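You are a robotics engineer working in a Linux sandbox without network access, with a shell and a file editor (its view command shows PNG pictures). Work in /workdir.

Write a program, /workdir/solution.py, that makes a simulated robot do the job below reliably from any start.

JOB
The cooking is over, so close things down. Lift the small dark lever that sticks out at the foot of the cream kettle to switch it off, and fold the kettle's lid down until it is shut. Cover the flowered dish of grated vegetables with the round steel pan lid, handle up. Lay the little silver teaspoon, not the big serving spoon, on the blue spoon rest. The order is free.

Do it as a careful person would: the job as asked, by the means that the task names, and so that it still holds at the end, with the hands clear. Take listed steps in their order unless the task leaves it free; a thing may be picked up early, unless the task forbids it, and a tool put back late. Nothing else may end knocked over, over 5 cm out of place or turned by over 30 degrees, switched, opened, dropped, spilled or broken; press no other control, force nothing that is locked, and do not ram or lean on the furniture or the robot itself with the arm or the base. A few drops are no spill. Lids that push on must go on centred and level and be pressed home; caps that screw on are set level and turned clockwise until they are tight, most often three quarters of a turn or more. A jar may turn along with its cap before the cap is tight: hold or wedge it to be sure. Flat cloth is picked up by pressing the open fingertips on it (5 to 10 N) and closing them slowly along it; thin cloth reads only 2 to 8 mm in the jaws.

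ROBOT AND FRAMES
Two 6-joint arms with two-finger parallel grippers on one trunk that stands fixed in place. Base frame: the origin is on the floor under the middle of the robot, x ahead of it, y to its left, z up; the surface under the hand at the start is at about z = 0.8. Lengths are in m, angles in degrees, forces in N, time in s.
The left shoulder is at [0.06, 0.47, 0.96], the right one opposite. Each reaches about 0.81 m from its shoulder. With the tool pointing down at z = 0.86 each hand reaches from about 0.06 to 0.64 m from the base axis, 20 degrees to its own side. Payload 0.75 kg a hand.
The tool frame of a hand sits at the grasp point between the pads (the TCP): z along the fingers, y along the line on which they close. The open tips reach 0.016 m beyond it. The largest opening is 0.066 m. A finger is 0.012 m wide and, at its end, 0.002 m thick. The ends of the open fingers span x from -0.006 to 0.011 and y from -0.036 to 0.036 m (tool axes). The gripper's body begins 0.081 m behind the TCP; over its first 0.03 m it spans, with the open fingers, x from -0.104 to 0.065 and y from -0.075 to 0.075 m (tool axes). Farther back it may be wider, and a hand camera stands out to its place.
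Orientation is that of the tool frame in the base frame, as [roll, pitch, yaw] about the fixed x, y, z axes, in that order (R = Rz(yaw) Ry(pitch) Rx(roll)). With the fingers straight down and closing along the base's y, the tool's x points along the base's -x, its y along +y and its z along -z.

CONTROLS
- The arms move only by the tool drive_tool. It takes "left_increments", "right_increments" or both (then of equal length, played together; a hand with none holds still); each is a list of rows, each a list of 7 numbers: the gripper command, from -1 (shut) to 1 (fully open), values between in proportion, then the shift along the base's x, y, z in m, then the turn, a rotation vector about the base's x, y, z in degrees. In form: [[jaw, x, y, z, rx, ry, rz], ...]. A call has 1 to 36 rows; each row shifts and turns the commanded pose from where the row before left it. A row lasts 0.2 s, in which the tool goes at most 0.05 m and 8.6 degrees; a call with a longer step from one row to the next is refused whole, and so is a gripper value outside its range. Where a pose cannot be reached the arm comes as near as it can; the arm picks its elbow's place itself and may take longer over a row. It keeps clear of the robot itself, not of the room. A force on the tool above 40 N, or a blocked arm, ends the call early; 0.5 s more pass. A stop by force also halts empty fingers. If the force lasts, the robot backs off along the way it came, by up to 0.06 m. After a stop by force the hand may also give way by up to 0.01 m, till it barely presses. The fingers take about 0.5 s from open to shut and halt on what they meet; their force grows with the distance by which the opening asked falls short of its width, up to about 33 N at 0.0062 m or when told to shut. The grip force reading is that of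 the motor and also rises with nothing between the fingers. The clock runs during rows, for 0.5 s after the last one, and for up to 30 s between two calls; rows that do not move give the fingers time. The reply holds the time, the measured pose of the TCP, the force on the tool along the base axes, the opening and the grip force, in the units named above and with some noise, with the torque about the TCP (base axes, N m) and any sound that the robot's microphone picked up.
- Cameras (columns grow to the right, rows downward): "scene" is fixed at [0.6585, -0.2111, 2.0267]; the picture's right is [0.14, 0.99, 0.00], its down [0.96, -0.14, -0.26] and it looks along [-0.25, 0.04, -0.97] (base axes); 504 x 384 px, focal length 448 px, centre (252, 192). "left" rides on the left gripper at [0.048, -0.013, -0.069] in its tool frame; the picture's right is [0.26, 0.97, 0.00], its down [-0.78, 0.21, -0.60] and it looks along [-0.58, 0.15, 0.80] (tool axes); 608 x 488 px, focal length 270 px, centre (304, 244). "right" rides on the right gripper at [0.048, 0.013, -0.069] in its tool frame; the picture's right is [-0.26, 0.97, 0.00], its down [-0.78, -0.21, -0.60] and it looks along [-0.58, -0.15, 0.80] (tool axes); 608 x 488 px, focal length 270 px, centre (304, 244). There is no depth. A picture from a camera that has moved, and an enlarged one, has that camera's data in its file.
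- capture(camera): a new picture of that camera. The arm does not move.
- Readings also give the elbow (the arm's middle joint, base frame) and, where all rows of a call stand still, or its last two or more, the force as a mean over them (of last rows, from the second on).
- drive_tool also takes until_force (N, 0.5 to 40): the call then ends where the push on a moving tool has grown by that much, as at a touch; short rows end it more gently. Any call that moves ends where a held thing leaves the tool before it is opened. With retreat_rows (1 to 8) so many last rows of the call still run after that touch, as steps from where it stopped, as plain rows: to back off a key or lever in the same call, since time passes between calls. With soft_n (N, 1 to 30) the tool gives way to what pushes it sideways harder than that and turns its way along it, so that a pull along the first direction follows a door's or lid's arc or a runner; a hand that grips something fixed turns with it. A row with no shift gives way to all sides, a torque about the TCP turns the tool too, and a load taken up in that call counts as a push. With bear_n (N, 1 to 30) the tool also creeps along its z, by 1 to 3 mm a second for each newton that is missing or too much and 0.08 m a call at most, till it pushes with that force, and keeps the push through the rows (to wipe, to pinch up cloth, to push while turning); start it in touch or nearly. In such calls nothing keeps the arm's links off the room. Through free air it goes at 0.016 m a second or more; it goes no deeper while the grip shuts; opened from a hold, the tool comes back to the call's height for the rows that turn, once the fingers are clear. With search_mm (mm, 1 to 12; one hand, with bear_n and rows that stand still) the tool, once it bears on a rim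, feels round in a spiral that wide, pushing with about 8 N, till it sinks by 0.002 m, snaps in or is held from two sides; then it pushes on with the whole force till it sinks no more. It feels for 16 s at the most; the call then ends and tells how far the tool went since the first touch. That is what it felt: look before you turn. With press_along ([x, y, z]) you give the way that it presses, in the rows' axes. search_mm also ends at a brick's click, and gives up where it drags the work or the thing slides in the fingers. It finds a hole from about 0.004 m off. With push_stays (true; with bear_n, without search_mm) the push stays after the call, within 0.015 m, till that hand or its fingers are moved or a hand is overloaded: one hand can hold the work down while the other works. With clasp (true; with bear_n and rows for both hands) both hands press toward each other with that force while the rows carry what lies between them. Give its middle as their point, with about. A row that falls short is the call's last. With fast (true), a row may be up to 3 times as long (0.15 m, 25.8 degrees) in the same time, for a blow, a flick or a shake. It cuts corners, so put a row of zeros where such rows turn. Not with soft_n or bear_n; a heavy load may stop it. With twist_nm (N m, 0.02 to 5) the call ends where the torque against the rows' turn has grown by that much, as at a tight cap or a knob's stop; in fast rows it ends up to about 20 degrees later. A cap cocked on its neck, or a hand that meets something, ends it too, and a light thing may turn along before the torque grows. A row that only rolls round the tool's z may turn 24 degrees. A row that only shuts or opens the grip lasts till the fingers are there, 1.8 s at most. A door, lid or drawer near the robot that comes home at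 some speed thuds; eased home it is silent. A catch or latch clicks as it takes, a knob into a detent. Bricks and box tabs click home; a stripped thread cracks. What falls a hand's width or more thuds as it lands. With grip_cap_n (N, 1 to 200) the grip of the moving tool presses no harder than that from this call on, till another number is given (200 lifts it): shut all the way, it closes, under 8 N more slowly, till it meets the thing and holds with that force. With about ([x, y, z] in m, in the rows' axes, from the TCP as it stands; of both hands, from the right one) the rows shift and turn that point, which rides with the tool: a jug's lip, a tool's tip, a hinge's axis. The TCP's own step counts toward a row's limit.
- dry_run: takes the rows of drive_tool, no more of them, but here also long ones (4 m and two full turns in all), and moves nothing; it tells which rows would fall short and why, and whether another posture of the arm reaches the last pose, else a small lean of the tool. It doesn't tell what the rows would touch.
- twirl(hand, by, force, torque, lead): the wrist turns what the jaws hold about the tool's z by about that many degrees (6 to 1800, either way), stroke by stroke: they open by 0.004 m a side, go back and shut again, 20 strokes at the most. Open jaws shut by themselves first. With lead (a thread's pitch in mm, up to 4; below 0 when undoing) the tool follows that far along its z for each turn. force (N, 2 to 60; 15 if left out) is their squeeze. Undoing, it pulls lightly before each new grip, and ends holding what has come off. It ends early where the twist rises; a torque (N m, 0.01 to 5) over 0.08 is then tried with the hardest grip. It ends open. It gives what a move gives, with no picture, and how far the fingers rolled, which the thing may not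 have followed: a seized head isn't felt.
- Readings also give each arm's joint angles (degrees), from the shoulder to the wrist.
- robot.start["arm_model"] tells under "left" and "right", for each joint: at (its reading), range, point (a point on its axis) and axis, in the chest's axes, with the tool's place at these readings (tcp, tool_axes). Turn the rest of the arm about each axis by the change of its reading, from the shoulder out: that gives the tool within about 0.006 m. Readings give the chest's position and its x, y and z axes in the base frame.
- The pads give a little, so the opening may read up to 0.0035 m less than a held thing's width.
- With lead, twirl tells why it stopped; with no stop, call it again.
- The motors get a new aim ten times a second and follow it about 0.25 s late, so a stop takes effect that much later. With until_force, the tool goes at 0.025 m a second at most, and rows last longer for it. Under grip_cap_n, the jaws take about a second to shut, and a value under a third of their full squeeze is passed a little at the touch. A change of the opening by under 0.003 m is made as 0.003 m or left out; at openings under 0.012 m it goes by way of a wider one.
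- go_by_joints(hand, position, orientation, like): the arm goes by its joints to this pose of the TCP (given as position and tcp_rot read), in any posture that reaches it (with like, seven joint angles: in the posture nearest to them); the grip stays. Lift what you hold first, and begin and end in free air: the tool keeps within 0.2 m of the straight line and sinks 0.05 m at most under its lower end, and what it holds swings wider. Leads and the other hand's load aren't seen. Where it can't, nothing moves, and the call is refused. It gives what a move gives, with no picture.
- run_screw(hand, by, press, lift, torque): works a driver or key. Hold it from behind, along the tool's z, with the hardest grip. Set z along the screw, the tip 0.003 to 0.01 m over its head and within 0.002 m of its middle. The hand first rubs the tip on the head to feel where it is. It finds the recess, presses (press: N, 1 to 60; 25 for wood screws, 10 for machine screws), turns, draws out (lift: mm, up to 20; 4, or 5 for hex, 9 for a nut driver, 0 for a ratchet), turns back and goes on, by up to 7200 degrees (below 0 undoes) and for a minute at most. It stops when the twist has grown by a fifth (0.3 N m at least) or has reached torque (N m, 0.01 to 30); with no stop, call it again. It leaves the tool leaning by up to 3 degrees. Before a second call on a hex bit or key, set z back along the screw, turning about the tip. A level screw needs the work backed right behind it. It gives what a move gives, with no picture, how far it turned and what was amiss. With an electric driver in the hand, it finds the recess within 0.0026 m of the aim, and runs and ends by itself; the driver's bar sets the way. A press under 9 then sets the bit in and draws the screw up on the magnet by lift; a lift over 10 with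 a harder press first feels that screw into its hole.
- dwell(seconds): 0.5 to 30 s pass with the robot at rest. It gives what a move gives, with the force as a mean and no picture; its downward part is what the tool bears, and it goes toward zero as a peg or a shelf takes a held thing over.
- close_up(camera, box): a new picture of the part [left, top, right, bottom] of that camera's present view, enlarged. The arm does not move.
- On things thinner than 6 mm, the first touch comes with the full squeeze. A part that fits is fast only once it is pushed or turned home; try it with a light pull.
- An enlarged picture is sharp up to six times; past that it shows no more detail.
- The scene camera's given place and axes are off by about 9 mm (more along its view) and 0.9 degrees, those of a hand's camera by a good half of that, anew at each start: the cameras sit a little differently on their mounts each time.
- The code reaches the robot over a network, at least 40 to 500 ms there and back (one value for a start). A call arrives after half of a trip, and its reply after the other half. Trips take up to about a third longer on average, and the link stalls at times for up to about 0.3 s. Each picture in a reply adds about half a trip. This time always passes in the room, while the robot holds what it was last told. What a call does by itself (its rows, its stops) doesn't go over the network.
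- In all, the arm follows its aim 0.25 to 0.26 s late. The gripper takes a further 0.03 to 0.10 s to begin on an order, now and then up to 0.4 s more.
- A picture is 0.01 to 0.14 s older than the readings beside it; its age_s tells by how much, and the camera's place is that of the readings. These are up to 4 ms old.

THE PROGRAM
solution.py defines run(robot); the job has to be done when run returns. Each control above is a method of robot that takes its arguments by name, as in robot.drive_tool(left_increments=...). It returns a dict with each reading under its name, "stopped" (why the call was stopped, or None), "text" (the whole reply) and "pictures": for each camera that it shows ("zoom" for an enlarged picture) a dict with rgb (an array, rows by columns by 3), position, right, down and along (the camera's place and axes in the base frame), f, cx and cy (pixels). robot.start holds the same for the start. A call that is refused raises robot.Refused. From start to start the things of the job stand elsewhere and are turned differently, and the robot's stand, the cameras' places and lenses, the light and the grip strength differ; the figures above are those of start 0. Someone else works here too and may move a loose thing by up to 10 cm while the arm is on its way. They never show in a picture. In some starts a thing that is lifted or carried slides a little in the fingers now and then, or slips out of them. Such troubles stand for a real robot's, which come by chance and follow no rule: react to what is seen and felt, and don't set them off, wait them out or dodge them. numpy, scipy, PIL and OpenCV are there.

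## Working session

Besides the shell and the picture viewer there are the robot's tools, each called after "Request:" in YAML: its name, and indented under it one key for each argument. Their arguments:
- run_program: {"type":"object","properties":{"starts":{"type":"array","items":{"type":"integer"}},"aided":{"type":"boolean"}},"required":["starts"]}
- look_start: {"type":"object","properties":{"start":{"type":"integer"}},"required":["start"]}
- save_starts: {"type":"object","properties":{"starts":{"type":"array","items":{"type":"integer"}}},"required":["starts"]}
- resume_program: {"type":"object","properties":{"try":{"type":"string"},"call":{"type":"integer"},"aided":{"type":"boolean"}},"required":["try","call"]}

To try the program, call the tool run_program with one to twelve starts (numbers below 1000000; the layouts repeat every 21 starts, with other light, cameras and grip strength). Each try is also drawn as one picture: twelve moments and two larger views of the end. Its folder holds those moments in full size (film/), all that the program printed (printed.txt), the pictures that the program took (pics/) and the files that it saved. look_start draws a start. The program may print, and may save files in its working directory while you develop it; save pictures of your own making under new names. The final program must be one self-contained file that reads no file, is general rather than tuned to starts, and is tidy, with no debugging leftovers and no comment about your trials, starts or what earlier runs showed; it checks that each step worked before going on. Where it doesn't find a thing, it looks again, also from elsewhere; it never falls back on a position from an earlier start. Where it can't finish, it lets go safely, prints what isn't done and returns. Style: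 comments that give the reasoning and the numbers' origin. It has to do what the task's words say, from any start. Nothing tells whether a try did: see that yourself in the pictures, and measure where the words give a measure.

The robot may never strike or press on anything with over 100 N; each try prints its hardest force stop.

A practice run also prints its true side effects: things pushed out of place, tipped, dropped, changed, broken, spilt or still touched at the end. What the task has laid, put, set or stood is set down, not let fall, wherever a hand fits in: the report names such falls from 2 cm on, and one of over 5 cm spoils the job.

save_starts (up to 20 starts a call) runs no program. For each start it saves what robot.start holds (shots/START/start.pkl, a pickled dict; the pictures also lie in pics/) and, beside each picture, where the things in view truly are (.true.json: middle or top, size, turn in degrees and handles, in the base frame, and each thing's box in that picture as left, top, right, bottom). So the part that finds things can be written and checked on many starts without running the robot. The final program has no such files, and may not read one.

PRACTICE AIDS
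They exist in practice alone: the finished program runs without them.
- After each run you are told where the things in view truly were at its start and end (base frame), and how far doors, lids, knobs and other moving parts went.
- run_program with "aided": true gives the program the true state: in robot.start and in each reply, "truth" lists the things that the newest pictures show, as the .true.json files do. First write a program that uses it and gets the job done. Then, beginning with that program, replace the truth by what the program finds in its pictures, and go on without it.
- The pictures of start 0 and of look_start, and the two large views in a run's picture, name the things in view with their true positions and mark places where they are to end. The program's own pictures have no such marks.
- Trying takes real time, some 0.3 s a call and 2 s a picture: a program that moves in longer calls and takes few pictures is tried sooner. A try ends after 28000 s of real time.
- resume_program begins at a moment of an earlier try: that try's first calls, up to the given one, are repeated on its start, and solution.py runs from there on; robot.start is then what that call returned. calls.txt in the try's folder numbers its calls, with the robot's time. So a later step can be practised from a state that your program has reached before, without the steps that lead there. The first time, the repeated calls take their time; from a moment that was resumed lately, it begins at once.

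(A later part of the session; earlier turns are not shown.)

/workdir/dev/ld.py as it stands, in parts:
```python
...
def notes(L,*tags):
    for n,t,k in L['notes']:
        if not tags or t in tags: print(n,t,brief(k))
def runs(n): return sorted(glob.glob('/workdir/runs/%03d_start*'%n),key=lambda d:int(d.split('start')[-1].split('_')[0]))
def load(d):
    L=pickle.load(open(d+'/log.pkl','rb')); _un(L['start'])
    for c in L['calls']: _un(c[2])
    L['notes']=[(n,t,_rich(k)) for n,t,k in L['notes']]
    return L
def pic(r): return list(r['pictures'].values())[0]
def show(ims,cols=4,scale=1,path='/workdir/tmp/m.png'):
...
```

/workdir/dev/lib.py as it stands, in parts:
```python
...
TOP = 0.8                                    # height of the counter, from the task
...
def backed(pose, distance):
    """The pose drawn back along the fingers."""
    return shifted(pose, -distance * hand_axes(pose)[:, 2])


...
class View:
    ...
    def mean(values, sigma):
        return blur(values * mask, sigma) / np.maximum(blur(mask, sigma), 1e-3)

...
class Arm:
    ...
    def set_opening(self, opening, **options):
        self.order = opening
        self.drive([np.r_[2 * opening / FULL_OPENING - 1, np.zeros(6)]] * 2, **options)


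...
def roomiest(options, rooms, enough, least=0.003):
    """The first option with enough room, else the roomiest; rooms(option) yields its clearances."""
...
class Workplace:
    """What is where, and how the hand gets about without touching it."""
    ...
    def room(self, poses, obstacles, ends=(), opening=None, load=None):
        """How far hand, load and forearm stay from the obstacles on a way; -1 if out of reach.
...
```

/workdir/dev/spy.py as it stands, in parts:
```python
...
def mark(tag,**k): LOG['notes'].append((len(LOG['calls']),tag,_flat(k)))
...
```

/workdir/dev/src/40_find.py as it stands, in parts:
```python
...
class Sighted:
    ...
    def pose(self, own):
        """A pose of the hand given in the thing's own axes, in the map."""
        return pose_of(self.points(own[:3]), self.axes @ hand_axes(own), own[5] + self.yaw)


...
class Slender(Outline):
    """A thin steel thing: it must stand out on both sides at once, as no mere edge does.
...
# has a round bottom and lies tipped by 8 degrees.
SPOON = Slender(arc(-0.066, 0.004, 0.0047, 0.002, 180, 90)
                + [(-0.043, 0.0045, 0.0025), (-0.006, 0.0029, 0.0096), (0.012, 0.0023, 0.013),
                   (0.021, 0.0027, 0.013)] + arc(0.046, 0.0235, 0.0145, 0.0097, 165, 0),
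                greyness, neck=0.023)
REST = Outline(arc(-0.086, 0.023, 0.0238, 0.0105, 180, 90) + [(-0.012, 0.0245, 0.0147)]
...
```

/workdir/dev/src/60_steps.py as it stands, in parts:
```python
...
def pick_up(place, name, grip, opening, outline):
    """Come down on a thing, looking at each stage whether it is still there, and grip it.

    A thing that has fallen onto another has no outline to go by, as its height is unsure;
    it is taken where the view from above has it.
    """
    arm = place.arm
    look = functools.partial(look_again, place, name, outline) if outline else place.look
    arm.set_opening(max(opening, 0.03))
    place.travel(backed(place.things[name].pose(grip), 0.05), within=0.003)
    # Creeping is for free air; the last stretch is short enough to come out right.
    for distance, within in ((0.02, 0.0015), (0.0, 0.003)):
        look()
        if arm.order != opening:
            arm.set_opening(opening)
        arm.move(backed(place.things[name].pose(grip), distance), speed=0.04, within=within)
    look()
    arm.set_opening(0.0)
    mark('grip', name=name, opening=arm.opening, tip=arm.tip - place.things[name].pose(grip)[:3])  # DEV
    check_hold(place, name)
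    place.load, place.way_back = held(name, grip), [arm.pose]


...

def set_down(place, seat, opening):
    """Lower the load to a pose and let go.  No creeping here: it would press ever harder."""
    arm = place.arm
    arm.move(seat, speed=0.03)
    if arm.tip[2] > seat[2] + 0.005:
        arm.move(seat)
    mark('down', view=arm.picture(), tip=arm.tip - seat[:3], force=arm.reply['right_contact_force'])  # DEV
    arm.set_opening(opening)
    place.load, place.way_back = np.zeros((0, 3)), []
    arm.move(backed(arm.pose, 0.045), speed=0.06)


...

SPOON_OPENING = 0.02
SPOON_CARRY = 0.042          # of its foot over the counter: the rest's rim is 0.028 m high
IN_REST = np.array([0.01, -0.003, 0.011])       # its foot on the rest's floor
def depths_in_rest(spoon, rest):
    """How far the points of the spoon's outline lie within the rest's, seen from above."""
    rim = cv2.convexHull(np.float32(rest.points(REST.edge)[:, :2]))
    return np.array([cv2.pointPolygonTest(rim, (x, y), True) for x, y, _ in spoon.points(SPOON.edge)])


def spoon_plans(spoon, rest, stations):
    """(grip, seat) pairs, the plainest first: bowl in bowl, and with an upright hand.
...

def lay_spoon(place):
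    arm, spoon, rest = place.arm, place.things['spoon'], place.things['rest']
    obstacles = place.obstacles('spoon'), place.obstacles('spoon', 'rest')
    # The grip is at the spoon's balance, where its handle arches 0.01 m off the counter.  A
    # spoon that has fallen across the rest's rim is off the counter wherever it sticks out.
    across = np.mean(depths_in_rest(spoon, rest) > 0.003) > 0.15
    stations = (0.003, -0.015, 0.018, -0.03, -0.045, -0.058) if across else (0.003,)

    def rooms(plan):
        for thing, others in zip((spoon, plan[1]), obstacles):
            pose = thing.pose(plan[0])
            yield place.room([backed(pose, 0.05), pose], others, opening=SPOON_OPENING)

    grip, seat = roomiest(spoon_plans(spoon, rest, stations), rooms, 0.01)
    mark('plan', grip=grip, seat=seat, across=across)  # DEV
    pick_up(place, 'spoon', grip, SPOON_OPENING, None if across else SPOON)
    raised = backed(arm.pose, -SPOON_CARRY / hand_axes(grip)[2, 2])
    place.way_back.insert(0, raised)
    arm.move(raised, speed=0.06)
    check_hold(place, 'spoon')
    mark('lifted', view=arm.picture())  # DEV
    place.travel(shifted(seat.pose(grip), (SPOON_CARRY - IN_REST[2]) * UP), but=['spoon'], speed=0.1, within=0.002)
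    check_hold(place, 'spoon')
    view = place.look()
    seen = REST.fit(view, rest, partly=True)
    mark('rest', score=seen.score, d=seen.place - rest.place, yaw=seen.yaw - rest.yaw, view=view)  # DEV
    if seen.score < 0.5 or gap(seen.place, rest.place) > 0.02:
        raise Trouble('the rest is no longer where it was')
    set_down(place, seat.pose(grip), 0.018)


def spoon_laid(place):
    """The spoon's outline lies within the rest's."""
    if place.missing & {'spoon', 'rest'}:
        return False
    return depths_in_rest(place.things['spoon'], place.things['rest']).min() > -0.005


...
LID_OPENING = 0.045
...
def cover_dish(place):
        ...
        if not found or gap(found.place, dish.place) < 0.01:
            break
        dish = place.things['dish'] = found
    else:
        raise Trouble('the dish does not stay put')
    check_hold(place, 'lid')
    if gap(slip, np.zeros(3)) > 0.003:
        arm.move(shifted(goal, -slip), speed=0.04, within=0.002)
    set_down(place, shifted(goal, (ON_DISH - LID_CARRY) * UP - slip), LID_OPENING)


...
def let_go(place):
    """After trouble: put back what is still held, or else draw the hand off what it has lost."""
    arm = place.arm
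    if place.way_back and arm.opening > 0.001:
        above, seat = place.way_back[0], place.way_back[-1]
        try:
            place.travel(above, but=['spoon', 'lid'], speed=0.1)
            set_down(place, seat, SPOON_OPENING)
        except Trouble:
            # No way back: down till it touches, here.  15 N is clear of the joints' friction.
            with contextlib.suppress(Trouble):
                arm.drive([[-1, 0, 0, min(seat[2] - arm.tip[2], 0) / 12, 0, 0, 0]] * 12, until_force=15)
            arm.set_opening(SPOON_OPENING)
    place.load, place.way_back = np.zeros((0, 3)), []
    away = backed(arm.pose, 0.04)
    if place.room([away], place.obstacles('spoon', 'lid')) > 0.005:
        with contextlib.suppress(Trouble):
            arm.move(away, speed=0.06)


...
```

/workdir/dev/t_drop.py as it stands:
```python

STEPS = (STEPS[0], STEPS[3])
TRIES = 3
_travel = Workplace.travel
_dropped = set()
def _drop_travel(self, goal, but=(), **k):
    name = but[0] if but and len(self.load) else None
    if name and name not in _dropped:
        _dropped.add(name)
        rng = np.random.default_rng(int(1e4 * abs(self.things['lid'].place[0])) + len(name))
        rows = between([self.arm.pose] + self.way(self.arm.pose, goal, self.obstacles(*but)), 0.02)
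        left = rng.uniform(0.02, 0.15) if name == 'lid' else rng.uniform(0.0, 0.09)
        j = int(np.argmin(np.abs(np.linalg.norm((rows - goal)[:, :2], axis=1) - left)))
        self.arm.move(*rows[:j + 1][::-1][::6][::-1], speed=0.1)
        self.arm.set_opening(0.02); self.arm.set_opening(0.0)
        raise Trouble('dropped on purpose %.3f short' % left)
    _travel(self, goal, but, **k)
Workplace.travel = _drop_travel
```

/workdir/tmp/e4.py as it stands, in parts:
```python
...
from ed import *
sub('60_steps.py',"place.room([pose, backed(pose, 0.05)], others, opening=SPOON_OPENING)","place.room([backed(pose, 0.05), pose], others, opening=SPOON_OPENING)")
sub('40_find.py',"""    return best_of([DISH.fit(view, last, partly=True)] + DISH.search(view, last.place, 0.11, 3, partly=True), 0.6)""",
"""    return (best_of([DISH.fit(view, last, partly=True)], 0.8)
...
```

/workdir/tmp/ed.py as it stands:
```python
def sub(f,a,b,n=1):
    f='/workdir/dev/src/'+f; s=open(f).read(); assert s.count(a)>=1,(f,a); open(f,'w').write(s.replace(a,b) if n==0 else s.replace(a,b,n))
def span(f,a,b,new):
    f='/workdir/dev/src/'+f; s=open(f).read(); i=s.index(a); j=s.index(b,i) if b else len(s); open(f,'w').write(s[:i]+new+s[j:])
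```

View /workdir/tmp/m.png

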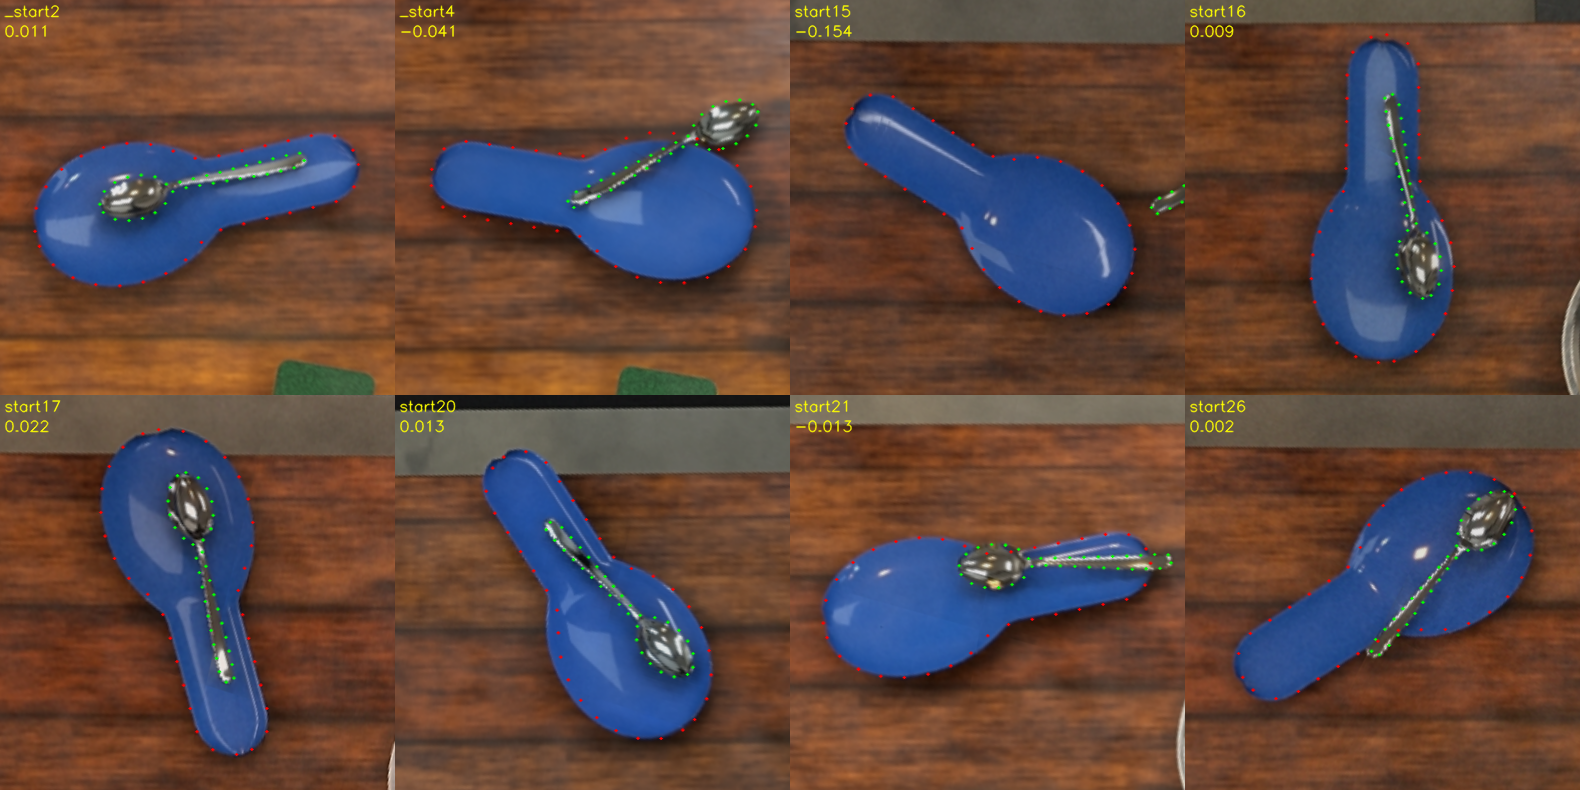

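```bash
cd /workdir && cat > tmp/e5.py <<'E'
import sys; sys.path.insert(0,'tmp')
from ed import *
sub('60_steps.py','''def set_down(place, seat, opening):
    """Lower the load to a pose and let go.  No creeping here: it would press ever harder."""''','''def set_down(place, seat, wider=0.013):
    """Lower the load to a pose and open by that much.  No creeping here: it would press ever harder."""''')
sub('60_steps.py','''    arm.set_opening(opening)
    place.load, place.way_back = np.zeros''','''    arm.set_opening(arm.opening + wider)
    place.load, place.way_back = np.zeros''')
sub('60_steps.py',"set_down(place, seat.pose(grip), 0.018)","set_down(place, seat.pose(grip))")
sub('60_steps.py',"- slip), LID_OPENING)","- slip), wider=0.04)")
sub('60_steps.py',"set_down(place, seat, SPOON_OPENING)","set_down(place, seat)")
sub('60_steps.py',"            arm.set_opening(SPOON_OPENING)\n","            arm.set_opening(arm.opening + 0.013)\n")
sub('60_steps.py',"SPOON_OPENING = 0.02\n","")
sub('60_steps.py',"(0.003, -0.015, 0.018, -0.03, -0.045, -0.058)","(0.003, -0.015, 0.018, -0.03, -0.045, -0.058, 0.046)")
sub('60_steps.py',"others, opening=SPOON_OPENING)","others, opening=spoon_opening(plan[0]))")
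sub('60_steps.py',"grip, SPOON_OPENING, None","grip, spoon_opening(grip), None")
sub('60_steps.py','''def lay_spoon(place):''','''def spoon_opening(grip):
    """The jaws leave 0.007 m on either side of the handle, or of the bowl."""
    return 0.02 if grip[0] < SPOON_NECK else 0.043


def lay_spoon(place):''')
sub('40_find.py',"greyness, neck=0.023)","greyness, neck=SPOON_NECK)")
sub('40_find.py',"SPOON = Slender(","SPOON_NECK = 0.023\nSPOON = Slender(")
sub('60_steps.py','''    """The spoon's outline lies within the rest's."""''','''    """The spoon lies within the rest's outline, but for the last 0.02 m of its handle."""''')
sub('60_steps.py',"""    return depths_in_rest(place.things['spoon'], place.things['rest']).min() > -0.005""",
"""    depths = depths_in_rest(place.things['spoon'], place.things['rest'])
    return depths[SPOON.edge[:, 0] > -0.05].min() > -0.003""")
E
python3 tmp/e5.py && cat > dev/t_seek.py <<'E'

# hide things from the scene camera till the hand camera has been used for them
_find = Workplace.find
_hide = {}
def _blind(self, names, view, centre, reach):
    if not _hide:
        x = self.robot.start['right_position']
        _hide['what'] = [{'spoon'}, {'rest', 'dish'}, {'lid'}, {'kettle'}, {'spoon', 'lid'}][int(1e4 * abs(x[1])) % 5]
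        print('hidden', _hide['what'])
    if view is self.view and not _hide.get('done'):
        names = set(names) - _hide['what']
    else:
        _hide['done'] = True
    _find(self, names, view, centre, reach)
    if view is not self.view:
        T = {'spoon': 'teaspoon', 'rest': 'spoon rest', 'dish': 'flowered bowl', 'lid': 'steel pan lid', 'kettle': 'kettle'}
        print('seek', {n: np.round(self.things[n].place, 3).tolist() for n in names if n not in self.missing}, 'missing', self.missing)
Workplace.find = _blind
E
dev/build.sh dev/t_drop.py
```

```text
1856 solution.py
```

Request:
run_program:
  starts: [4,25,46]
  aided: true

```text
start 4: the program ran to its end; ended at 311 s after 165 calls; force stops 2, the hardest at 42 N; side effects: none; picture: runs/016_start4/film.png
truly, at the start (base frame, m): kettle switch middle [0.344, 0.025, 0.829], turned to 14.0 degrees (shut 0.0, open 14.0); kettle lid middle [0.441, 0.027, 1.072], turned to 81.7 degrees (shut 0.0, open 82.0); steel pan lid middle [0.66, -0.132, 0.817], turned -90.0 degrees; flowered bowl middle [0.46, -0.15, 0.825], turned -90.0 degrees; teaspoon middle [0.25, -0.14, 0.807], turned -102.0 degrees; spoon rest middle [0.388, -0.375, 0.814], turned 78.0 degrees; place mat middle [0.362, 0.605, 0.803], turned -90.0 degrees; kettle middle [0.44, 0.048, 0.914], turned -90.0 degrees
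truly, at the end (base frame, m): kettle switch middle [0.344, 0.025, 0.829], turned to 14.0 degrees (shut 0.0, open 14.0); kettle lid middle [0.441, 0.027, 1.072], turned to 81.7 degrees (shut 0.0, open 82.0); steel pan lid middle [0.46, -0.151, 0.862], turned -89.0 degrees; flowered bowl middle [0.46, -0.15, 0.825], turned -90.0 degrees; teaspoon middle [0.357, -0.319, 0.813], turned 112.0 degrees; spoon rest middle [0.384, -0.374, 0.814], turned 78.0 degrees; place mat middle [0.362, 0.605, 0.803], turned -90.0 degrees
truly, parts that move: kettle switch turns from 0 (shut) to 14 (open) degrees: 14 at the start, 14 to 14 on the way, 14 at the end; kettle lid turns from 0 (shut) to 82 (open) degrees: 81.7 at the start, 81.7 to 81.7 on the way, 81.7 at the end; small plate knob turns from 0 (shut) to -250 (open) degrees: -0 at the start, -0 to -0 on the way, -0 at the end; large plate knob turns from 0 (shut) to -250 (open) degrees: -0 at the start, -0 to -0 on the way, -0 at the end
the teaspoon on the rest: dropped on purpose 0.053 short
the teaspoon on the rest: stopped in row 2 (right hand): the force on the tool passed its limit at 41 N (the readings are from after the stop)
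the teaspoon on the rest: stopped in row 2 (right hand): the force on the tool passed its limit at 42 N (the readings are from after the stop)
the dish covered: stopped in row 5 (right hand): the held thing left the tool
the dish covered: dropped on purpose 0.027 short
Not done: the teaspoon on the rest
calls 165 pics 77 cpu 105

start 25: the program ran to its end; ended at 187 s after 141 calls; force stops 0; side effects: none; picture: runs/016_start25/film.png
truly, at the start (base frame, m): kettle switch middle [0.344, 0.025, 0.829], turned to 14.0 degrees (shut 0.0, open 14.0); kettle lid middle [0.441, 0.027, 1.072], turned to 81.7 degrees (shut 0.0, open 82.0); steel pan lid middle [0.66, -0.132, 0.817], turned -90.0 degrees; flowered bowl middle [0.46, -0.15, 0.825], turned -90.0 degrees; teaspoon middle [0.25, -0.14, 0.807], turned -102.0 degrees; spoon rest middle [0.388, -0.375, 0.814], turned 78.0 degrees; place mat middle [0.362, 0.605, 0.803], turned -90.0 degrees; kettle middle [0.44, 0.049, 0.914], turned -90.0 degrees
truly, at the end (base frame, m): kettle switch middle [0.344, 0.025, 0.829], turned to 14.0 degrees (shut 0.0, open 14.0); kettle lid middle [0.441, 0.027, 1.072], turned to 81.7 degrees (shut 0.0, open 82.0); steel pan lid middle [0.459, -0.149, 0.862], turned -65.0 degrees; flowered bowl middle [0.459, -0.15, 0.825], turned -91.0 degrees; teaspoon middle [0.396, -0.367, 0.817], turned 85.0 degrees; spoon rest middle [0.388, -0.375, 0.814], turned 78.0 degrees; place mat middle [0.362, 0.605, 0.803], turned -90.0 degrees
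truly, parts that move: kettle switch turns from 0 (shut) to 14 (open) degrees: 14 at the start, 14 to 14 on the way, 14 at the end; kettle lid turns from 0 (shut) to 82 (open) degrees: 81.7 at the start, 81.7 to 81.7 on the way, 81.7 at the end; small plate knob turns from 0 (shut) to -250 (open) degrees: -0 at the start, -0 to -0 on the way, -0 at the end; large plate knob turns from 0 (shut) to -250 (open) degrees: -0 at the start, -0 to -0 on the way, -0 at the end
the teaspoon on the rest: dropped on purpose 0.077 short
the dish covered: dropped on purpose 0.125 short
calls 141 pics 77 cpu 56

start 46: the program ran to its end; ended at 268 s after 121 calls; force stops 2, the hardest at 53 N; side effects: none; picture: runs/016_start46/film.png
truly, at the start (base frame, m): kettle switch middle [0.344, 0.025, 0.829], turned to 14.0 degrees (shut 0.0, open 14.0); kettle lid middle [0.441, 0.027, 1.072], turned to 81.7 degrees (shut 0.0, open 82.0); steel pan lid middle [0.66, -0.132, 0.817], turned -90.0 degrees; flowered bowl middle [0.46, -0.15, 0.825], turned -90.0 degrees; teaspoon middle [0.25, -0.14, 0.807], turned -102.0 degrees; spoon rest middle [0.388, -0.375, 0.814], turned 78.0 degrees; kettle middle [0.44, 0.048, 0.914], turned -90.0 degrees; place mat middle [0.362, 0.605, 0.803], turned -90.0 degrees
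truly, at the end (base frame, m): kettle switch middle [0.344, 0.025, 0.829], turned to 14.0 degrees (shut 0.0, open 14.0); kettle lid middle [0.441, 0.027, 1.072], turned to 81.7 degrees (shut 0.0, open 82.0); steel pan lid middle [0.459, -0.15, 0.862], turned -69.0 degrees; flowered bowl middle [0.46, -0.15, 0.825], turned -90.0 degrees; teaspoon middle [0.354, -0.33, 0.813], turned 114.0 degrees; spoon rest middle [0.384, -0.374, 0.814], turned 78.0 degrees; place mat middle [0.362, 0.605, 0.803], turned -90.0 degrees
truly, parts that move: kettle switch turns from 0 (shut) to 14 (open) degrees: 14 at the start, 14 to 14 on the way, 14 at the end; kettle lid turns from 0 (shut) to 82 (open) degrees: 81.7 at the start, 81.7 to 81.7 on the way, 81.7 at the end; small plate knob turns from 0 (shut) to -250 (open) degrees: -0 at the start, -0 to -0 on the way, -0 at the end; large plate knob turns from 0 (shut) to -250 (open) degrees: -0 at the start, -0 to -0 on the way, -0 at the end
the teaspoon on the rest: dropped on purpose 0.046 short
the teaspoon on the rest: stopped in row 2 (right hand): the force on the tool passed its limit at 53 N (the readings are from after the stop)
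the teaspoon on the rest: stopped in row 2 (right hand): the force on the tool passed its limit at 46 N (the readings are from after the stop)
the dish covered: dropped on purpose 0.139 short
Not done: the teaspoon on the rest
calls 121 pics 53 cpu 88
```

```bash
cd /workdir && cat > tmp/a5.py <<'E'
import sys; sys.path.insert(0,'dev')
from ld import *
ims=[]
for d in runs(16)[::2]:
    L=load(d); print(d); notes(L,'plan','grip','trouble','room')
    tr=[n for n,t,k in L['notes'] if t=='trouble' and 'force' in k['t']]
    for n in tr:
        for i in range(n-5,n):
            c=L['calls'][i]
            if c[0]=='drive_tool': r=c[2]; print('  ',i,len(c[1]['right_increments']),r['right_position'],r['right_tcp_rot'],r['right_contact_force'],r['right_width'],r['right_joint angles'],r['stopped'])
        ims+=[pic(c[2])['rgb'] for c in L['calls'][:n] if c[0]=='capture' and c[1]['camera']=='right'][-2:]
show(ims,4,.66)
E
python3 tmp/a5.py | cut -c1-260
```

```text
/workdir/runs/016_start4
8 room room=0.025
10 room room=0.025
12 room room=0.025
14 room room=0.025
16 room room=0.01
16 plan grip=[0.003,0.,0.004,0.,0.,-180.] seat=(0.388 -0.358 0.811 y78 s0.00) across=False
17 room room=0.025
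26 grip name=spoon opening=0.0049 tip=[-0.002,-0.001,0.001]
28 room room=0.014
31 trouble t=dropped on purpose 0.053 short
32 room room=0.025
40 room room=0.009013
40 plan grip=[0.046,0.,0.008,-29.698,-29.698,0.] seat=(0.383 -0.358 0.811 y-99 s0.00) across=True
41 room room=0.025
51 trouble t=stopped in row 2 (right hand): the force on the tool passed its limit at 41 N (the reading
52 room room=0.025
60 room room=0.008944
60 plan grip=[0.046,0.,0.008,-29.698,-29.698,-0.] seat=(0.383 -0.357 0.811 y-99 s0.00) across=True
61 room room=0.025
71 trouble t=stopped in row 2 (right hand): the force on the tool passed its limit at 42 N (the reading
72 room room=0.025
80 room room=0.01494
80 room room=0.02
80 plan grip=[0.008,0.001,0.023,44.316,7.814,-0.] swing=0 slide=[-0.009,-0.049,0.003]
81 room room=0.025
97 grip name=lid opening=0.0053 tip=[-0.,-0.001,0.]
99 trouble t=stopped in row 5 (right hand): the held thing left the tool
100 room room=0.025
108 room room=0.018
108 room room=0.02
108 plan grip=[0.007,0.,0.022,38.,0.,0.] swing=0 slide=[0.003,-0.02,0.003]
109 room room=0.025
119 grip name=lid opening=0.0053 tip=[-0.001,0.,-0.003]
121 room room=0.014
124 trouble t=dropped on purpose 0.027 short
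125 room room=0.025
133 room room=0.01466
133 plan grip=[0.007,0.,0.022,38.,0.,0.] swing=0 slide=[0.,0.,0.003]
134 room room=0.025
144 grip name=lid opening=0.0053 tip=[-0.001,0.001,-0.]
146 room room=0.014
157 room room=0.025
   46 2 [0.3232, -0.2713, 0.8375] [-147.9, -30.3, -79.4] [-2.3, -8.3, 1.1] 0.0434 [61.5, 15.0, 0.0, 131.8, -59.8, 52.2, -1.7] None
   47 2 [0.3249, -0.2728, 0.8374] [-147.7, -30.5, -79.5] [1.6, 7.2, 0.0] 0.0434 [61.2, 15.0, 0.0, 131.9, -60.3, 52.1, -1.6] None
   49 4 [0.3371, -0.2767, 0.8287] [-146.9, -30.4, -79.8] [-18.5, -7.0, 19.6] 0.0444 [59.0, 17.0, 0.0, 131.8, -63.9, 50.3, 0.7] None
   50 2 [0.3367, -0.2768, 0.8285] [-147.0, -30.6, -79.6] [-3.6, 0.3, 4.7] 0.0437 [59.1, 17.1, 0.0, 131.8, -63.8, 50.4, 0.5] stopped in row 2 (right hand): the force on the tool passed its limit at 41 N (the readings are from after the stop); the commanded pose
   66 2 [0.3247, -0.2717, 0.8384] [-147.1, -30.2, -80.0] [3.6, 2.3, -10.3] 0.0434 [61.4, 15.0, 0.0, 131.9, -60.6, 52.3, -0.7] None
   68 4 [0.3359, -0.2739, 0.8286] [-146.5, -29.6, -80.2] [-15.3, -7.6, 16.3] 0.0441 [59.4, 16.9, 0.0, 131.7, -63.8, 50.1, 1.5] None
   69 2 [0.3364, -0.2736, 0.8284] [-146.8, -30.0, -79.5] [-24.7, -5.0, 29.3] 0.0444 [59.3, 17.0, 0.0, 131.6, -63.8, 50.1, 0.8] None
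   70 2 [0.3357, -0.2737, 0.8282] [-147.1, -30.2, -79.2] [-2.4, 0.5, 2.7] 0.0437 [59.4, 17.0, 0.0, 131.6, -63.6, 50.2, 0.4] stopped in row 2 (right hand): the force on the tool passed its limit at 42 N (the readings are from after the stop); the commanded pose
/workdir/runs/016_start46
6 room room=0.025
8 room room=0.025
10 room room=0.025
12 room room=0.025
14 room room=0.01
14 plan grip=[0.003,0.,0.004,0.,0.,-180.] seat=(0.416 -0.358 0.811 y78 s0.00) across=False
15 room room=0.025
24 grip name=spoon opening=0.0047 tip=[-0.001,-0.003,-0.]
26 room room=0.014
29 trouble t=dropped on purpose 0.046 short
30 room room=0.025
36 room room=0.006729
36 plan grip=[0.046,0.,0.008,-29.698,-29.698,-0.] seat=(0.411 -0.357 0.811 y-101 s0.00) across=True
37 room room=0.025
45 trouble t=stopped in row 2 (right hand): the force on the tool passed its limit at 53 N (the reading
46 room room=0.025
52 room room=0.006813
52 plan grip=[0.046,0.,0.008,-29.698,-29.698,0.] seat=(0.411 -0.357 0.811 y-101 s0.00) across=True
53 room room=0.025
61 trouble t=stopped in row 2 (right hand): the force on the tool passed its limit at 46 N (the reading
62 room room=0.025
68 room room=0.018
68 room room=0.02
68 plan grip=[0.009,0.002,0.024,51.21,9.03,0.] swing=0 slide=[-0.009,-0.049,0.003]
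69 room room=0.025
79 grip name=lid opening=0.0052 tip=[-0.001,-0.001,-0.001]
81 room room=0.014
84 trouble t=dropped on purpose 0.139 short
85 room room=0.025
91 room room=0.018
91 plan grip=[0.008,0.,0.023,45.,0.,0.] swing=20 slide=[0.,0.,0.003]
92 room room=0.025
102 grip name=lid opening=0.0052 tip=[0.001,0.001,-0.002]
104 room room=0.014
115 room room=0.025
   40 5 [0.319, -0.287, 0.8381] [-147.8, -30.5, -76.0] [0.0, 1.9, 6.8] 0.0424 [60.7, 12.1, 0.0, 136.9, -64.1, 49.3, -0.6] None
   41 2 [0.3211, -0.2849, 0.8385] [-147.0, -30.2, -76.7] [-4.9, -7.3, 4.2] 0.0424 [60.7, 12.5, 0.0, 136.5, -64.8, 49.4, 0.5] None
   43 4 [0.3292, -0.2877, 0.8283] [-147.1, -30.4, -76.5] [-24.3, -4.6, 27.9] 0.0437 [59.0, 14.7, 0.0, 136.3, -67.5, 47.9, 2.1] None
   44 2 [0.3282, -0.288, 0.8282] [-147.2, -30.7, -75.6] [-4.9, -4.0, 2.0] 0.0424 [59.2, 14.5, 0.0, 136.7, -68.0, 47.8, 2.1] stopped in row 2 (right hand): the force on the tool passed its limit at 53 N (the readings are from after the stop); the commanded pose
   56 2 [0.3193, -0.2862, 0.8372] [-147.5, -30.5, -76.4] [2.7, 6.6, -2.4] 0.0424 [60.8, 12.5, 0.0, 136.6, -64.4, 49.5, 0.1] None
   57 2 [0.3206, -0.2849, 0.8378] [-147.6, -30.3, -76.5] [-0.9, -2.8, -9.2] 0.0424 [60.7, 12.5, 0.0, 136.2, -64.0, 49.5, -0.4] None
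   59 4 [0.3322, -0.2878, 0.8285] [-146.5, -30.3, -76.9] [-19.8, -4.5, 22.6] 0.0434 [58.6, 14.9, 0.0, 136.1, -68.2, 47.9, 2.7] None
   60 2 [0.3316, -0.2877, 0.8284] [-146.7, -30.6, -76.3] [-4.9, -1.7, 4.1] 0.0424 [58.8, 14.9, 0.0, 136.3, -68.5, 47.8, 2.5] stopped in row 2 (right hand): the force on the tool passed its limit at 46 N (the readings are from after the stop); the commanded pos
```

View /workdir/tmp/m.png

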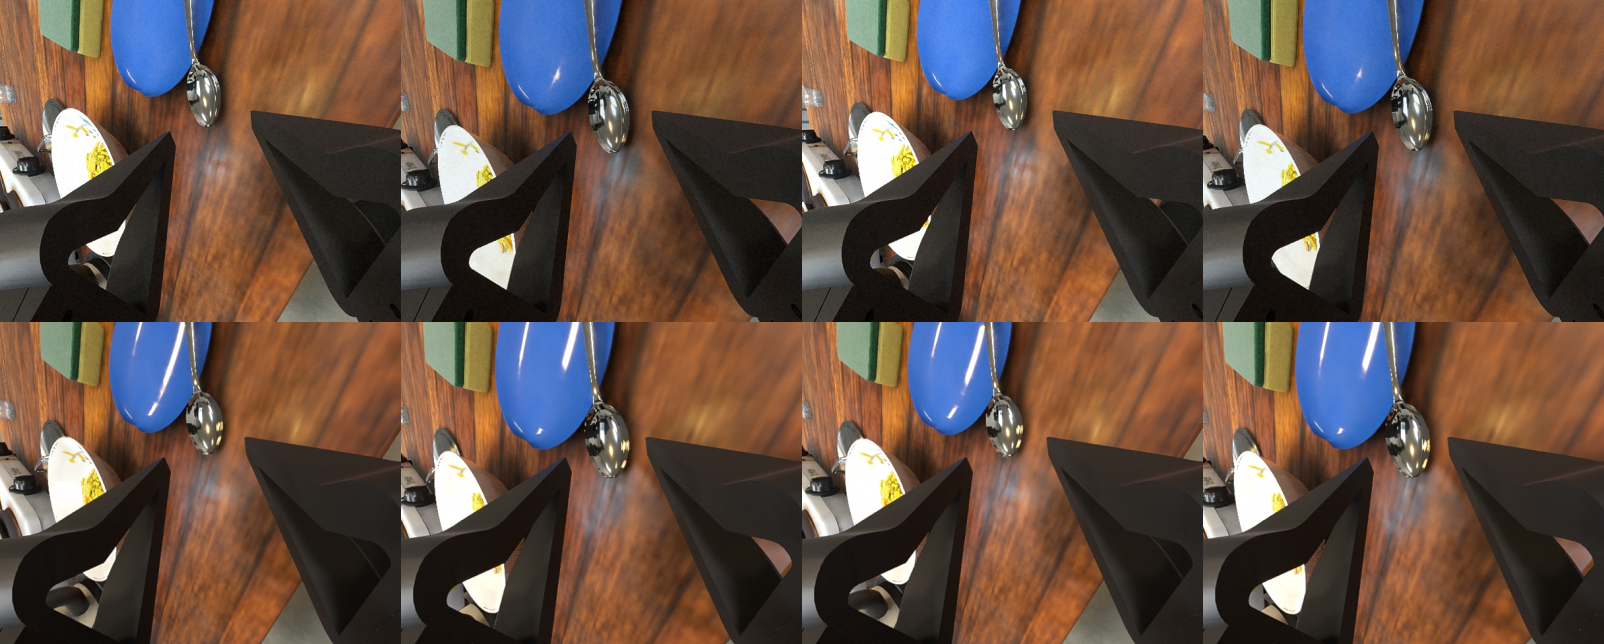

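```bash
cd /workdir && cat > tmp/e6.py <<'E'
import sys; sys.path.insert(0,'tmp')
from ed import *
sub('40_find.py',"greyness, neck=SPOON_NECK)","greyness, neck=0.023)")
sub('40_find.py',"SPOON_NECK = 0.023\n","")
sub('60_steps.py',"SPOON_CARRY = 0.042 ","SPOON_OPENING = 0.02\nBALANCE = 0.003              # along the spoon; there its handle arches 0.01 m off the counter\nSPOON_CARRY = 0.042 ")
span('60_steps.py','def spoon_opening','''    raised = backed(arm.pose''','''def spoon_plan(place, stations, ignored=(), least=0.003):
    """The grip, at one of these places along the spoon, and the seat that leave the hand room."""
    spoon, rest = place.things['spoon'], place.things['rest']
    obstacles = place.obstacles('spoon', *ignored), place.obstacles('spoon', 'rest')

    def rooms(plan):
        for thing, others in zip((spoon, plan[1]), obstacles):
            pose = thing.pose(plan[0])
            yield place.room([backed(pose, 0.05), pose], others, opening=SPOON_OPENING)

    return roomiest(spoon_plans(spoon, rest, stations), rooms, 0.01, least)


def plan_across_rim(place):
    """A spoon that has fallen across the rest's rim is taken outside, else on the rest's floor."""
    try:
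        return spoon_plan(place, (BALANCE, -0.02, 0.018, -0.04), least=0.007)
    except Trouble:
        place.things['spoon'].place[2] = TOP + 0.007
        return spoon_plan(place, [BALANCE], ignored=['rest'])


def lay_spoon(place):
    arm, rest = place.arm, place.things['rest']
    across = np.mean(depths_in_rest(place.things['spoon'], rest) > 0.003) > 0.15
    grip, seat = plan_across_rim(place) if across else spoon_plan(place, [BALANCE])
    mark('plan', grip=grip, seat=seat, across=across, spoon=place.things['spoon'])  # DEV
    pick_up(place, 'spoon', grip, SPOON_OPENING, None if across else SPOON)
''')
E
python3 tmp/e6.py && sed -i 's/^STEPS = .*/STEPS = (STEPS[0],)/; s/^TRIES = 3/TRIES = 4/; s/rng.uniform(0.0, 0.09)/rng.uniform(0.04, 0.08)/' dev/t_drop.py && dev/build.sh dev/t_drop.py
```

```text
1864 solution.py
```

Request:
run_program:
  starts: [4,46,17,26,7,11]
  aided: true

```text
start 4: the program ran to its end; ended at 125 s after 67 calls; force stops 0; side effects: none; picture: runs/017_start4/film.png
truly, at the start (base frame, m): kettle switch middle [0.344, 0.025, 0.829], turned to 14.0 degrees (shut 0.0, open 14.0); kettle lid middle [0.441, 0.027, 1.072], turned to 81.7 degrees (shut 0.0, open 82.0); steel pan lid middle [0.66, -0.132, 0.817], turned -90.0 degrees; flowered bowl middle [0.46, -0.15, 0.825], turned -90.0 degrees; teaspoon middle [0.25, -0.14, 0.807], turned -102.0 degrees; spoon rest middle [0.388, -0.375, 0.814], turned 78.0 degrees; place mat middle [0.362, 0.605, 0.803], turned -90.0 degrees; kettle middle [0.44, 0.048, 0.914], turned -90.0 degrees
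truly, at the end (base frame, m): kettle switch middle [0.344, 0.025, 0.829], turned to 14.0 degrees (shut 0.0, open 14.0); kettle lid middle [0.441, 0.027, 1.072], turned to 81.7 degrees (shut 0.0, open 82.0); steel pan lid middle [0.66, -0.132, 0.817], turned -90.0 degrees; flowered bowl middle [0.46, -0.15, 0.825], turned -90.0 degrees; teaspoon middle [0.397, -0.367, 0.817], turned 76.0 degrees; spoon rest middle [0.387, -0.376, 0.814], turned 78.0 degrees; place mat middle [0.362, 0.605, 0.803], turned -90.0 degrees
truly, parts that move: kettle switch turns from 0 (shut) to 14 (open) degrees: 14 at the start, 14 to 14 on the way, 14 at the end; kettle lid turns from 0 (shut) to 82 (open) degrees: 81.7 at the start, 81.7 to 81.7 on the way, 81.7 at the end; small plate knob turns from 0 (shut) to -250 (open) degrees: -0 at the start, -0 to -0 on the way, -0 at the end
the teaspoon on the rest: dropped on purpose 0.064 short
calls 67 pics 35 cpu 44

start 46: the program ran to its end; ended at 157 s after 77 calls; force stops 0; side effects: spoon rest was pushed out of place; picture: runs/017_start46/film.png
truly, at the start (base frame, m): kettle switch middle [0.344, 0.025, 0.829], turned to 14.0 degrees (shut 0.0, open 14.0); kettle lid middle [0.441, 0.027, 1.072], turned to 81.7 degrees (shut 0.0, open 82.0); steel pan lid middle [0.66, -0.132, 0.817], turned -90.0 degrees; flowered bowl middle [0.46, -0.15, 0.825], turned -90.0 degrees; teaspoon middle [0.25, -0.14, 0.807], turned -102.0 degrees; spoon rest middle [0.388, -0.375, 0.814], turned 78.0 degrees; kettle middle [0.44, 0.048, 0.914], turned -90.0 degrees; place mat middle [0.362, 0.605, 0.803], turned -90.0 degrees
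truly, at the end (base frame, m): kettle switch middle [0.344, 0.025, 0.829], turned to 14.0 degrees (shut 0.0, open 14.0); kettle lid middle [0.441, 0.027, 1.072], turned to 81.7 degrees (shut 0.0, open 82.0); steel pan lid middle [0.66, -0.132, 0.817], turned -90.0 degrees; flowered bowl middle [0.46, -0.15, 0.825], turned -90.0 degrees; teaspoon middle [0.354, -0.324, 0.807], turned 116.0 degrees; spoon rest middle [0.421, -0.348, 0.814], turned 114.0 degrees; place mat middle [0.362, 0.605, 0.803], turned -90.0 degrees
truly, parts that move: kettle switch turns from 0 (shut) to 14 (open) degrees: 14 at the start, 14 to 14 on the way, 14 at the end; kettle lid turns from 0 (shut) to 82 (open) degrees: 81.7 at the start, 81.7 to 81.7 on the way, 81.7 at the end; small plate knob turns from 0 (shut) to -250 (open) degrees: -0 at the start, -0 to -0 on the way, -0 at the end
the teaspoon on the rest: dropped on purpose 0.061 short
the teaspoon on the rest: the rest is no longer where it was
the teaspoon on the rest: the hand finds no room
the teaspoon on the rest: the hand finds no room
Not done: the teaspoon on the rest
calls 77 pics 39 cpu 56

start 17: the program ran to its end; ended at 110 s after 68 calls; force stops 0; side effects: none; picture: runs/017_start17/film.png
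truly, at the start (base frame, m): kettle switch middle [0.344, -0.025, 0.829], turned to 14.0 degrees (shut 0.0, open 14.0); kettle lid middle [0.441, -0.023, 1.072], turned to 81.7 degrees (shut 0.0, open 82.0); steel pan lid middle [0.66, -0.182, 0.817], turned -90.0 degrees; flowered bowl middle [0.46, -0.2, 0.825], turned -90.0 degrees; teaspoon middle [0.288, -0.199, 0.807], turned -57.0 degrees; spoon rest middle [0.329, -0.42, 0.814], turned -165.0 degrees; place mat middle [0.362, 0.555, 0.803], turned -90.0 degrees; kettle middle [0.44, -0.001, 0.914], turned -90.0 degrees
truly, at the end (base frame, m): kettle switch middle [0.344, -0.025, 0.829], turned to 14.0 degrees (shut 0.0, open 14.0); kettle lid middle [0.441, -0.023, 1.072], turned to 81.7 degrees (shut 0.0, open 82.0); steel pan lid middle [0.66, -0.182, 0.817], turned -90.0 degrees; flowered bowl middle [0.46, -0.2, 0.825], turned -90.0 degrees; teaspoon middle [0.32, -0.415, 0.817], turned -164.0 degrees; spoon rest middle [0.329, -0.42, 0.814], turned -165.0 degrees; place mat middle [0.362, 0.555, 0.803], turned -90.0 degrees
truly, parts that move: kettle switch turns from 0 (shut) to 14 (open) degrees: 14 at the start, 14 to 14 on the way, 14 at the end; kettle lid turns from 0 (shut) to 82 (open) degrees: 81.7 at the start, 81.7 to 81.7 on the way, 81.7 at the end; small plate knob turns from 0 (shut) to -250 (open) degrees: -0 at the start, -0 to -0 on the way, -0 at the end
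the teaspoon on the rest: dropped on purpose 0.057 short
calls 68 pics 35 cpu 35

start 26: the program ran to its end; ended at 130 s after 96 calls; force stops 0; side effects: none; picture: runs/017_start26/film.png
truly, at the start (base frame, m): kettle switch middle [0.344, 0.025, 0.829], turned to 14.0 degrees (shut 0.0, open 14.0); kettle lid middle [0.441, 0.027, 1.072], turned to 81.7 degrees (shut 0.0, open 82.0); steel pan lid middle [0.66, -0.132, 0.817], turned -90.0 degrees; flowered bowl middle [0.46, -0.15, 0.825], turned -90.0 degrees; teaspoon middle [0.247, -0.137, 0.807], turned -82.0 degrees; spoon rest middle [0.33, -0.399, 0.814], turned 122.0 degrees; place mat middle [0.362, 0.605, 0.803], turned -90.0 degrees; kettle middle [0.44, 0.049, 0.914], turned -90.0 degrees
truly, at the end (base frame, m): kettle switch middle [0.344, 0.025, 0.829], turned to 14.0 degrees (shut 0.0, open 14.0); kettle lid middle [0.441, 0.027, 1.072], turned to 81.7 degrees (shut 0.0, open 82.0); steel pan lid middle [0.66, -0.132, 0.817], turned -90.0 degrees; flowered bowl middle [0.46, -0.15, 0.825], turned -90.0 degrees; teaspoon middle [0.313, -0.4, 0.817], turned 141.0 degrees; spoon rest middle [0.326, -0.401, 0.814], turned 122.0 degrees; place mat middle [0.362, 0.605, 0.803], turned -90.0 degrees
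truly, parts that move: kettle switch turns from 0 (shut) to 14 (open) degrees: 14 at the start, 14 to 14 on the way, 14 at the end; kettle lid turns from 0 (shut) to 82 (open) degrees: 81.7 at the start, 81.7 to 81.7 on the way, 81.7 at the end; small plate knob turns from 0 (shut) to -250 (open) degrees: -0 at the start, -0 to -0 on the way, -0 at the end
the teaspoon on the rest: the spoon is no longer where it was
the teaspoon on the rest: dropped on purpose 0.052 short
calls 96 pics 55 cpu 46

start 7: the program ran to its end; ended at 108 s after 69 calls; force stops 0; side effects: none; picture: runs/017_start7/film.png
truly, at the start (base frame, m): kettle switch middle [0.344, 0.025, 0.829], turned to 14.0 degrees (shut 0.0, open 14.0); kettle lid middle [0.441, 0.027, 1.072], turned to 81.7 degrees (shut 0.0, open 82.0); steel pan lid middle [0.66, -0.132, 0.817], turned -90.0 degrees; flowered bowl middle [0.46, -0.15, 0.825], turned -90.0 degrees; teaspoon middle [0.322, -0.102, 0.807], turned 69.0 degrees; spoon rest middle [0.352, -0.365, 0.814], turned 51.0 degrees; kettle middle [0.44, 0.048, 0.914], turned -90.0 degrees; place mat middle [0.362, 0.605, 0.803], turned -90.0 degrees
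truly, at the end (base frame, m): kettle switch middle [0.344, 0.025, 0.829], turned to 14.0 degrees (shut 0.0, open 14.0); kettle lid middle [0.441, 0.027, 1.072], turned to 81.7 degrees (shut 0.0, open 82.0); steel pan lid middle [0.66, -0.132, 0.817], turned -90.0 degrees; flowered bowl middle [0.46, -0.15, 0.825], turned -90.0 degrees; teaspoon middle [0.346, -0.354, 0.816], turned 66.0 degrees; spoon rest middle [0.351, -0.365, 0.814], turned 49.0 degrees; place mat middle [0.362, 0.605, 0.803], turned -90.0 degrees
truly, parts that move: kettle switch turns from 0 (shut) to 14 (open) degrees: 14 at the start, 14 to 14 on the way, 14 at the end; kettle lid turns from 0 (shut) to 82 (open) degrees: 81.7 at the start, 81.7 to 81.7 on the way, 81.7 at the end; small plate knob turns from 0 (shut) to -250 (open) degrees: -0 at the start, -0 to -0 on the way, -0 at the end
the teaspoon on the rest: dropped on purpose 0.059 short
calls 69 pics 35 cpu 35

start 11: the program ran to its end; ended at 74 s after 41 calls; force stops 0; side effects: none; picture: runs/017_start11/film.png
truly, at the start (base frame, m): kettle switch middle [0.394, -0.025, 0.829], turned to 14.0 degrees (shut 0.0, open 14.0); kettle lid middle [0.491, -0.023, 1.072], turned to 81.7 degrees (shut 0.0, open 82.0); steel pan lid middle [0.71, -0.182, 0.817], turned -90.0 degrees; flowered bowl middle [0.51, -0.2, 0.825], turned -90.0 degrees; teaspoon middle [0.331, -0.186, 0.807], turned 152.0 degrees; spoon rest middle [0.334, -0.374, 0.814], turned -95.0 degrees; place mat middle [0.412, 0.555, 0.803], turned -90.0 degrees; kettle middle [0.49, -0.001, 0.914], turned -90.0 degrees
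truly, at the end (base frame, m): kettle switch middle [0.394, -0.025, 0.829], turned to 14.0 degrees (shut 0.0, open 14.0); kettle lid middle [0.491, -0.023, 1.072], turned to 81.7 degrees (shut 0.0, open 82.0); steel pan lid middle [0.71, -0.182, 0.817], turned -90.0 degrees; flowered bowl middle [0.51, -0.2, 0.825], turned -90.0 degrees; teaspoon middle [0.328, -0.34, 0.817], turned -113.0 degrees; spoon rest middle [0.334, -0.374, 0.814], turned -95.0 degrees; place mat middle [0.412, 0.555, 0.803], turned -90.0 degrees
truly, parts that move: kettle switch turns from 0 (shut) to 14 (open) degrees: 14 at the start, 14 to 14 on the way, 14 at the end; kettle lid turns from 0 (shut) to 82 (open) degrees: 81.7 at the start, 81.7 to 81.7 on the way, 81.7 at the end; small plate knob turns from 0 (shut) to -250 (open) degrees: -0 at the start, -0 to -0 on the way, -0 at the end
the teaspoon on the rest: dropped on purpose 0.040 short
calls 41 pics 22 cpu 24
```

```bash
cd /workdir && cat > tmp/a5.py <<'E'
import sys; sys.path.insert(0,'dev')
from ld import *
ims=[]
for d in runs(17):
    L=load(d); print(d); notes(L,'plan','grip','trouble','rest')
    if d.endswith('46') or d.endswith('t4'):
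        n=[n for n,t,k in L['notes'] if t=='plan'][1]
        ims+=[pic(c[2])['rgb'] for c in L['calls'][n:] if c[0]=='capture' and c[1]['camera']=='right'][1:5]
show(ims,4,.66)
E
python3 tmp/a5.py | cut -c1-260
```

```text
/workdir/runs/017_start4
16 plan grip=[0.003,0.,0.004,0.,0.,-180.] seat=(0.388 -0.358 0.811 y78 s0.00) across=False spoon=(0.244 -0.137 0.800 y258 s0.57)
26 grip name=spoon opening=0.0049 tip=[-0.,-0.001,0.001]
31 trouble t=dropped on purpose 0.064 short
40 plan grip=[0.003,0.,0.004,0.,0.,0.] seat=(0.383 -0.358 0.811 y81 s0.00) across=True spoon=(0.336 -0.328 0.807 y124 s0.72)
50 grip name=spoon opening=0.0049 tip=[-0.001,-0.001,0.001]
55 rest score=0.9374 d=[0.,-0.005,0.] yaw=-2.369
/workdir/runs/017_start7
16 plan grip=[0.003,0.,0.004,0.,0.,0.] seat=(0.352 -0.347 0.811 y50 s0.00) across=False spoon=(0.314 -0.087 0.800 y69 s0.64)
27 grip name=spoon opening=0.0046 tip=[-0.002,-0.006,-0.001]
32 trouble t=dropped on purpose 0.059 short
41 plan grip=[0.003,0.,0.008,-0.,-42.,0.] seat=(0.352 -0.347 0.811 y50 s0.00) across=False spoon=(0.332 -0.287 0.800 y53 s0.61)
52 grip name=spoon opening=0.0015 tip=[-0.,-0.,0.]
57 rest score=0.9478 d=[-0.003,-0.007,0.] yaw=-0.0242
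/workdir/runs/017_start11
16 plan grip=[0.003,0.,0.004,0.,0.,-180.] seat=(0.339 -0.379 0.811 y265 s0.00) across=False spoon=(0.337 -0.181 0.800 y153 s0.64)
27 grip name=spoon opening=0.0047 tip=[0.,-0.001,0.001]
32 trouble t=dropped on purpose 0.040 short
/workdir/runs/017_start17
16 plan grip=[0.003,0.,0.004,0.,0.,-180.] seat=(0.316 -0.427 0.811 y195 s0.00) across=False spoon=(0.288 -0.207 0.800 y302 s0.67)
27 grip name=spoon opening=0.0045 tip=[0.001,-0.002,0.]
32 trouble t=dropped on purpose 0.057 short
41 plan grip=[-0.02,0.,0.004,0.,0.,-180.] seat=(0.316 -0.427 0.811 y195 s0.00) across=True spoon=(0.307 -0.379 0.800 y230 s0.77)
52 grip name=spoon opening=0.0062 tip=[-0.001,0.001,-0.]
56 rest score=0.9931 d=[0.003,0.001,0.] yaw=-0.2517
/workdir/runs/017_start26
19 plan grip=[0.003,0.,0.004,0.,0.,-180.] seat=(0.316 -0.410 0.811 y122 s0.00) across=False spoon=(0.238 -0.156 0.800 y278 s0.76)
23 trouble t=the spoon is no longer where it was
35 plan grip=[0.003,0.,0.004,0.,0.,-180.] seat=(0.316 -0.410 0.811 y122 s0.00) across=False spoon=(0.275 -0.120 0.800 y283 s0.70)
47 grip name=spoon opening=0.0049 tip=[0.,-0.,0.]
52 trouble t=dropped on purpose 0.052 short
64 plan grip=[-0.04,0.,0.006,24.,0.,-180.] seat=(0.316 -0.410 0.811 y122 s0.00) across=True spoon=(0.323 -0.357 0.800 y162 s0.81)
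75 grip name=spoon opening=0.0013 tip=[-0.,-0.001,-0.001]
81 rest score=0.9589 d=[0.004,-0.006,0.] yaw=0.4061
/workdir/runs/017_start46
14 plan grip=[0.003,0.,0.004,0.,0.,-180.] seat=(0.416 -0.358 0.811 y78 s0.00) across=False spoon=(0.272 -0.135 0.800 y259 s0.61)
24 grip name=spoon opening=0.0047 tip=[-0.001,-0.001,-0.]
29 trouble t=dropped on purpose 0.061 short
36 plan grip=[0.003,0.,0.004,0.,0.,-0.] seat=(0.411 -0.357 0.811 y80 s0.00) across=True spoon=(0.376 -0.315 0.807 y118 s0.84)
46 grip name=spoon opening=0.0047 tip=[-0.001,-0.001,-0.]
51 rest score=0.09858 d=[-0.01,0.018,0.] yaw=-4.01
51 trouble t=the rest is no longer where it was
63 trouble t=the hand finds no room
70 trouble t=the hand finds no room
```

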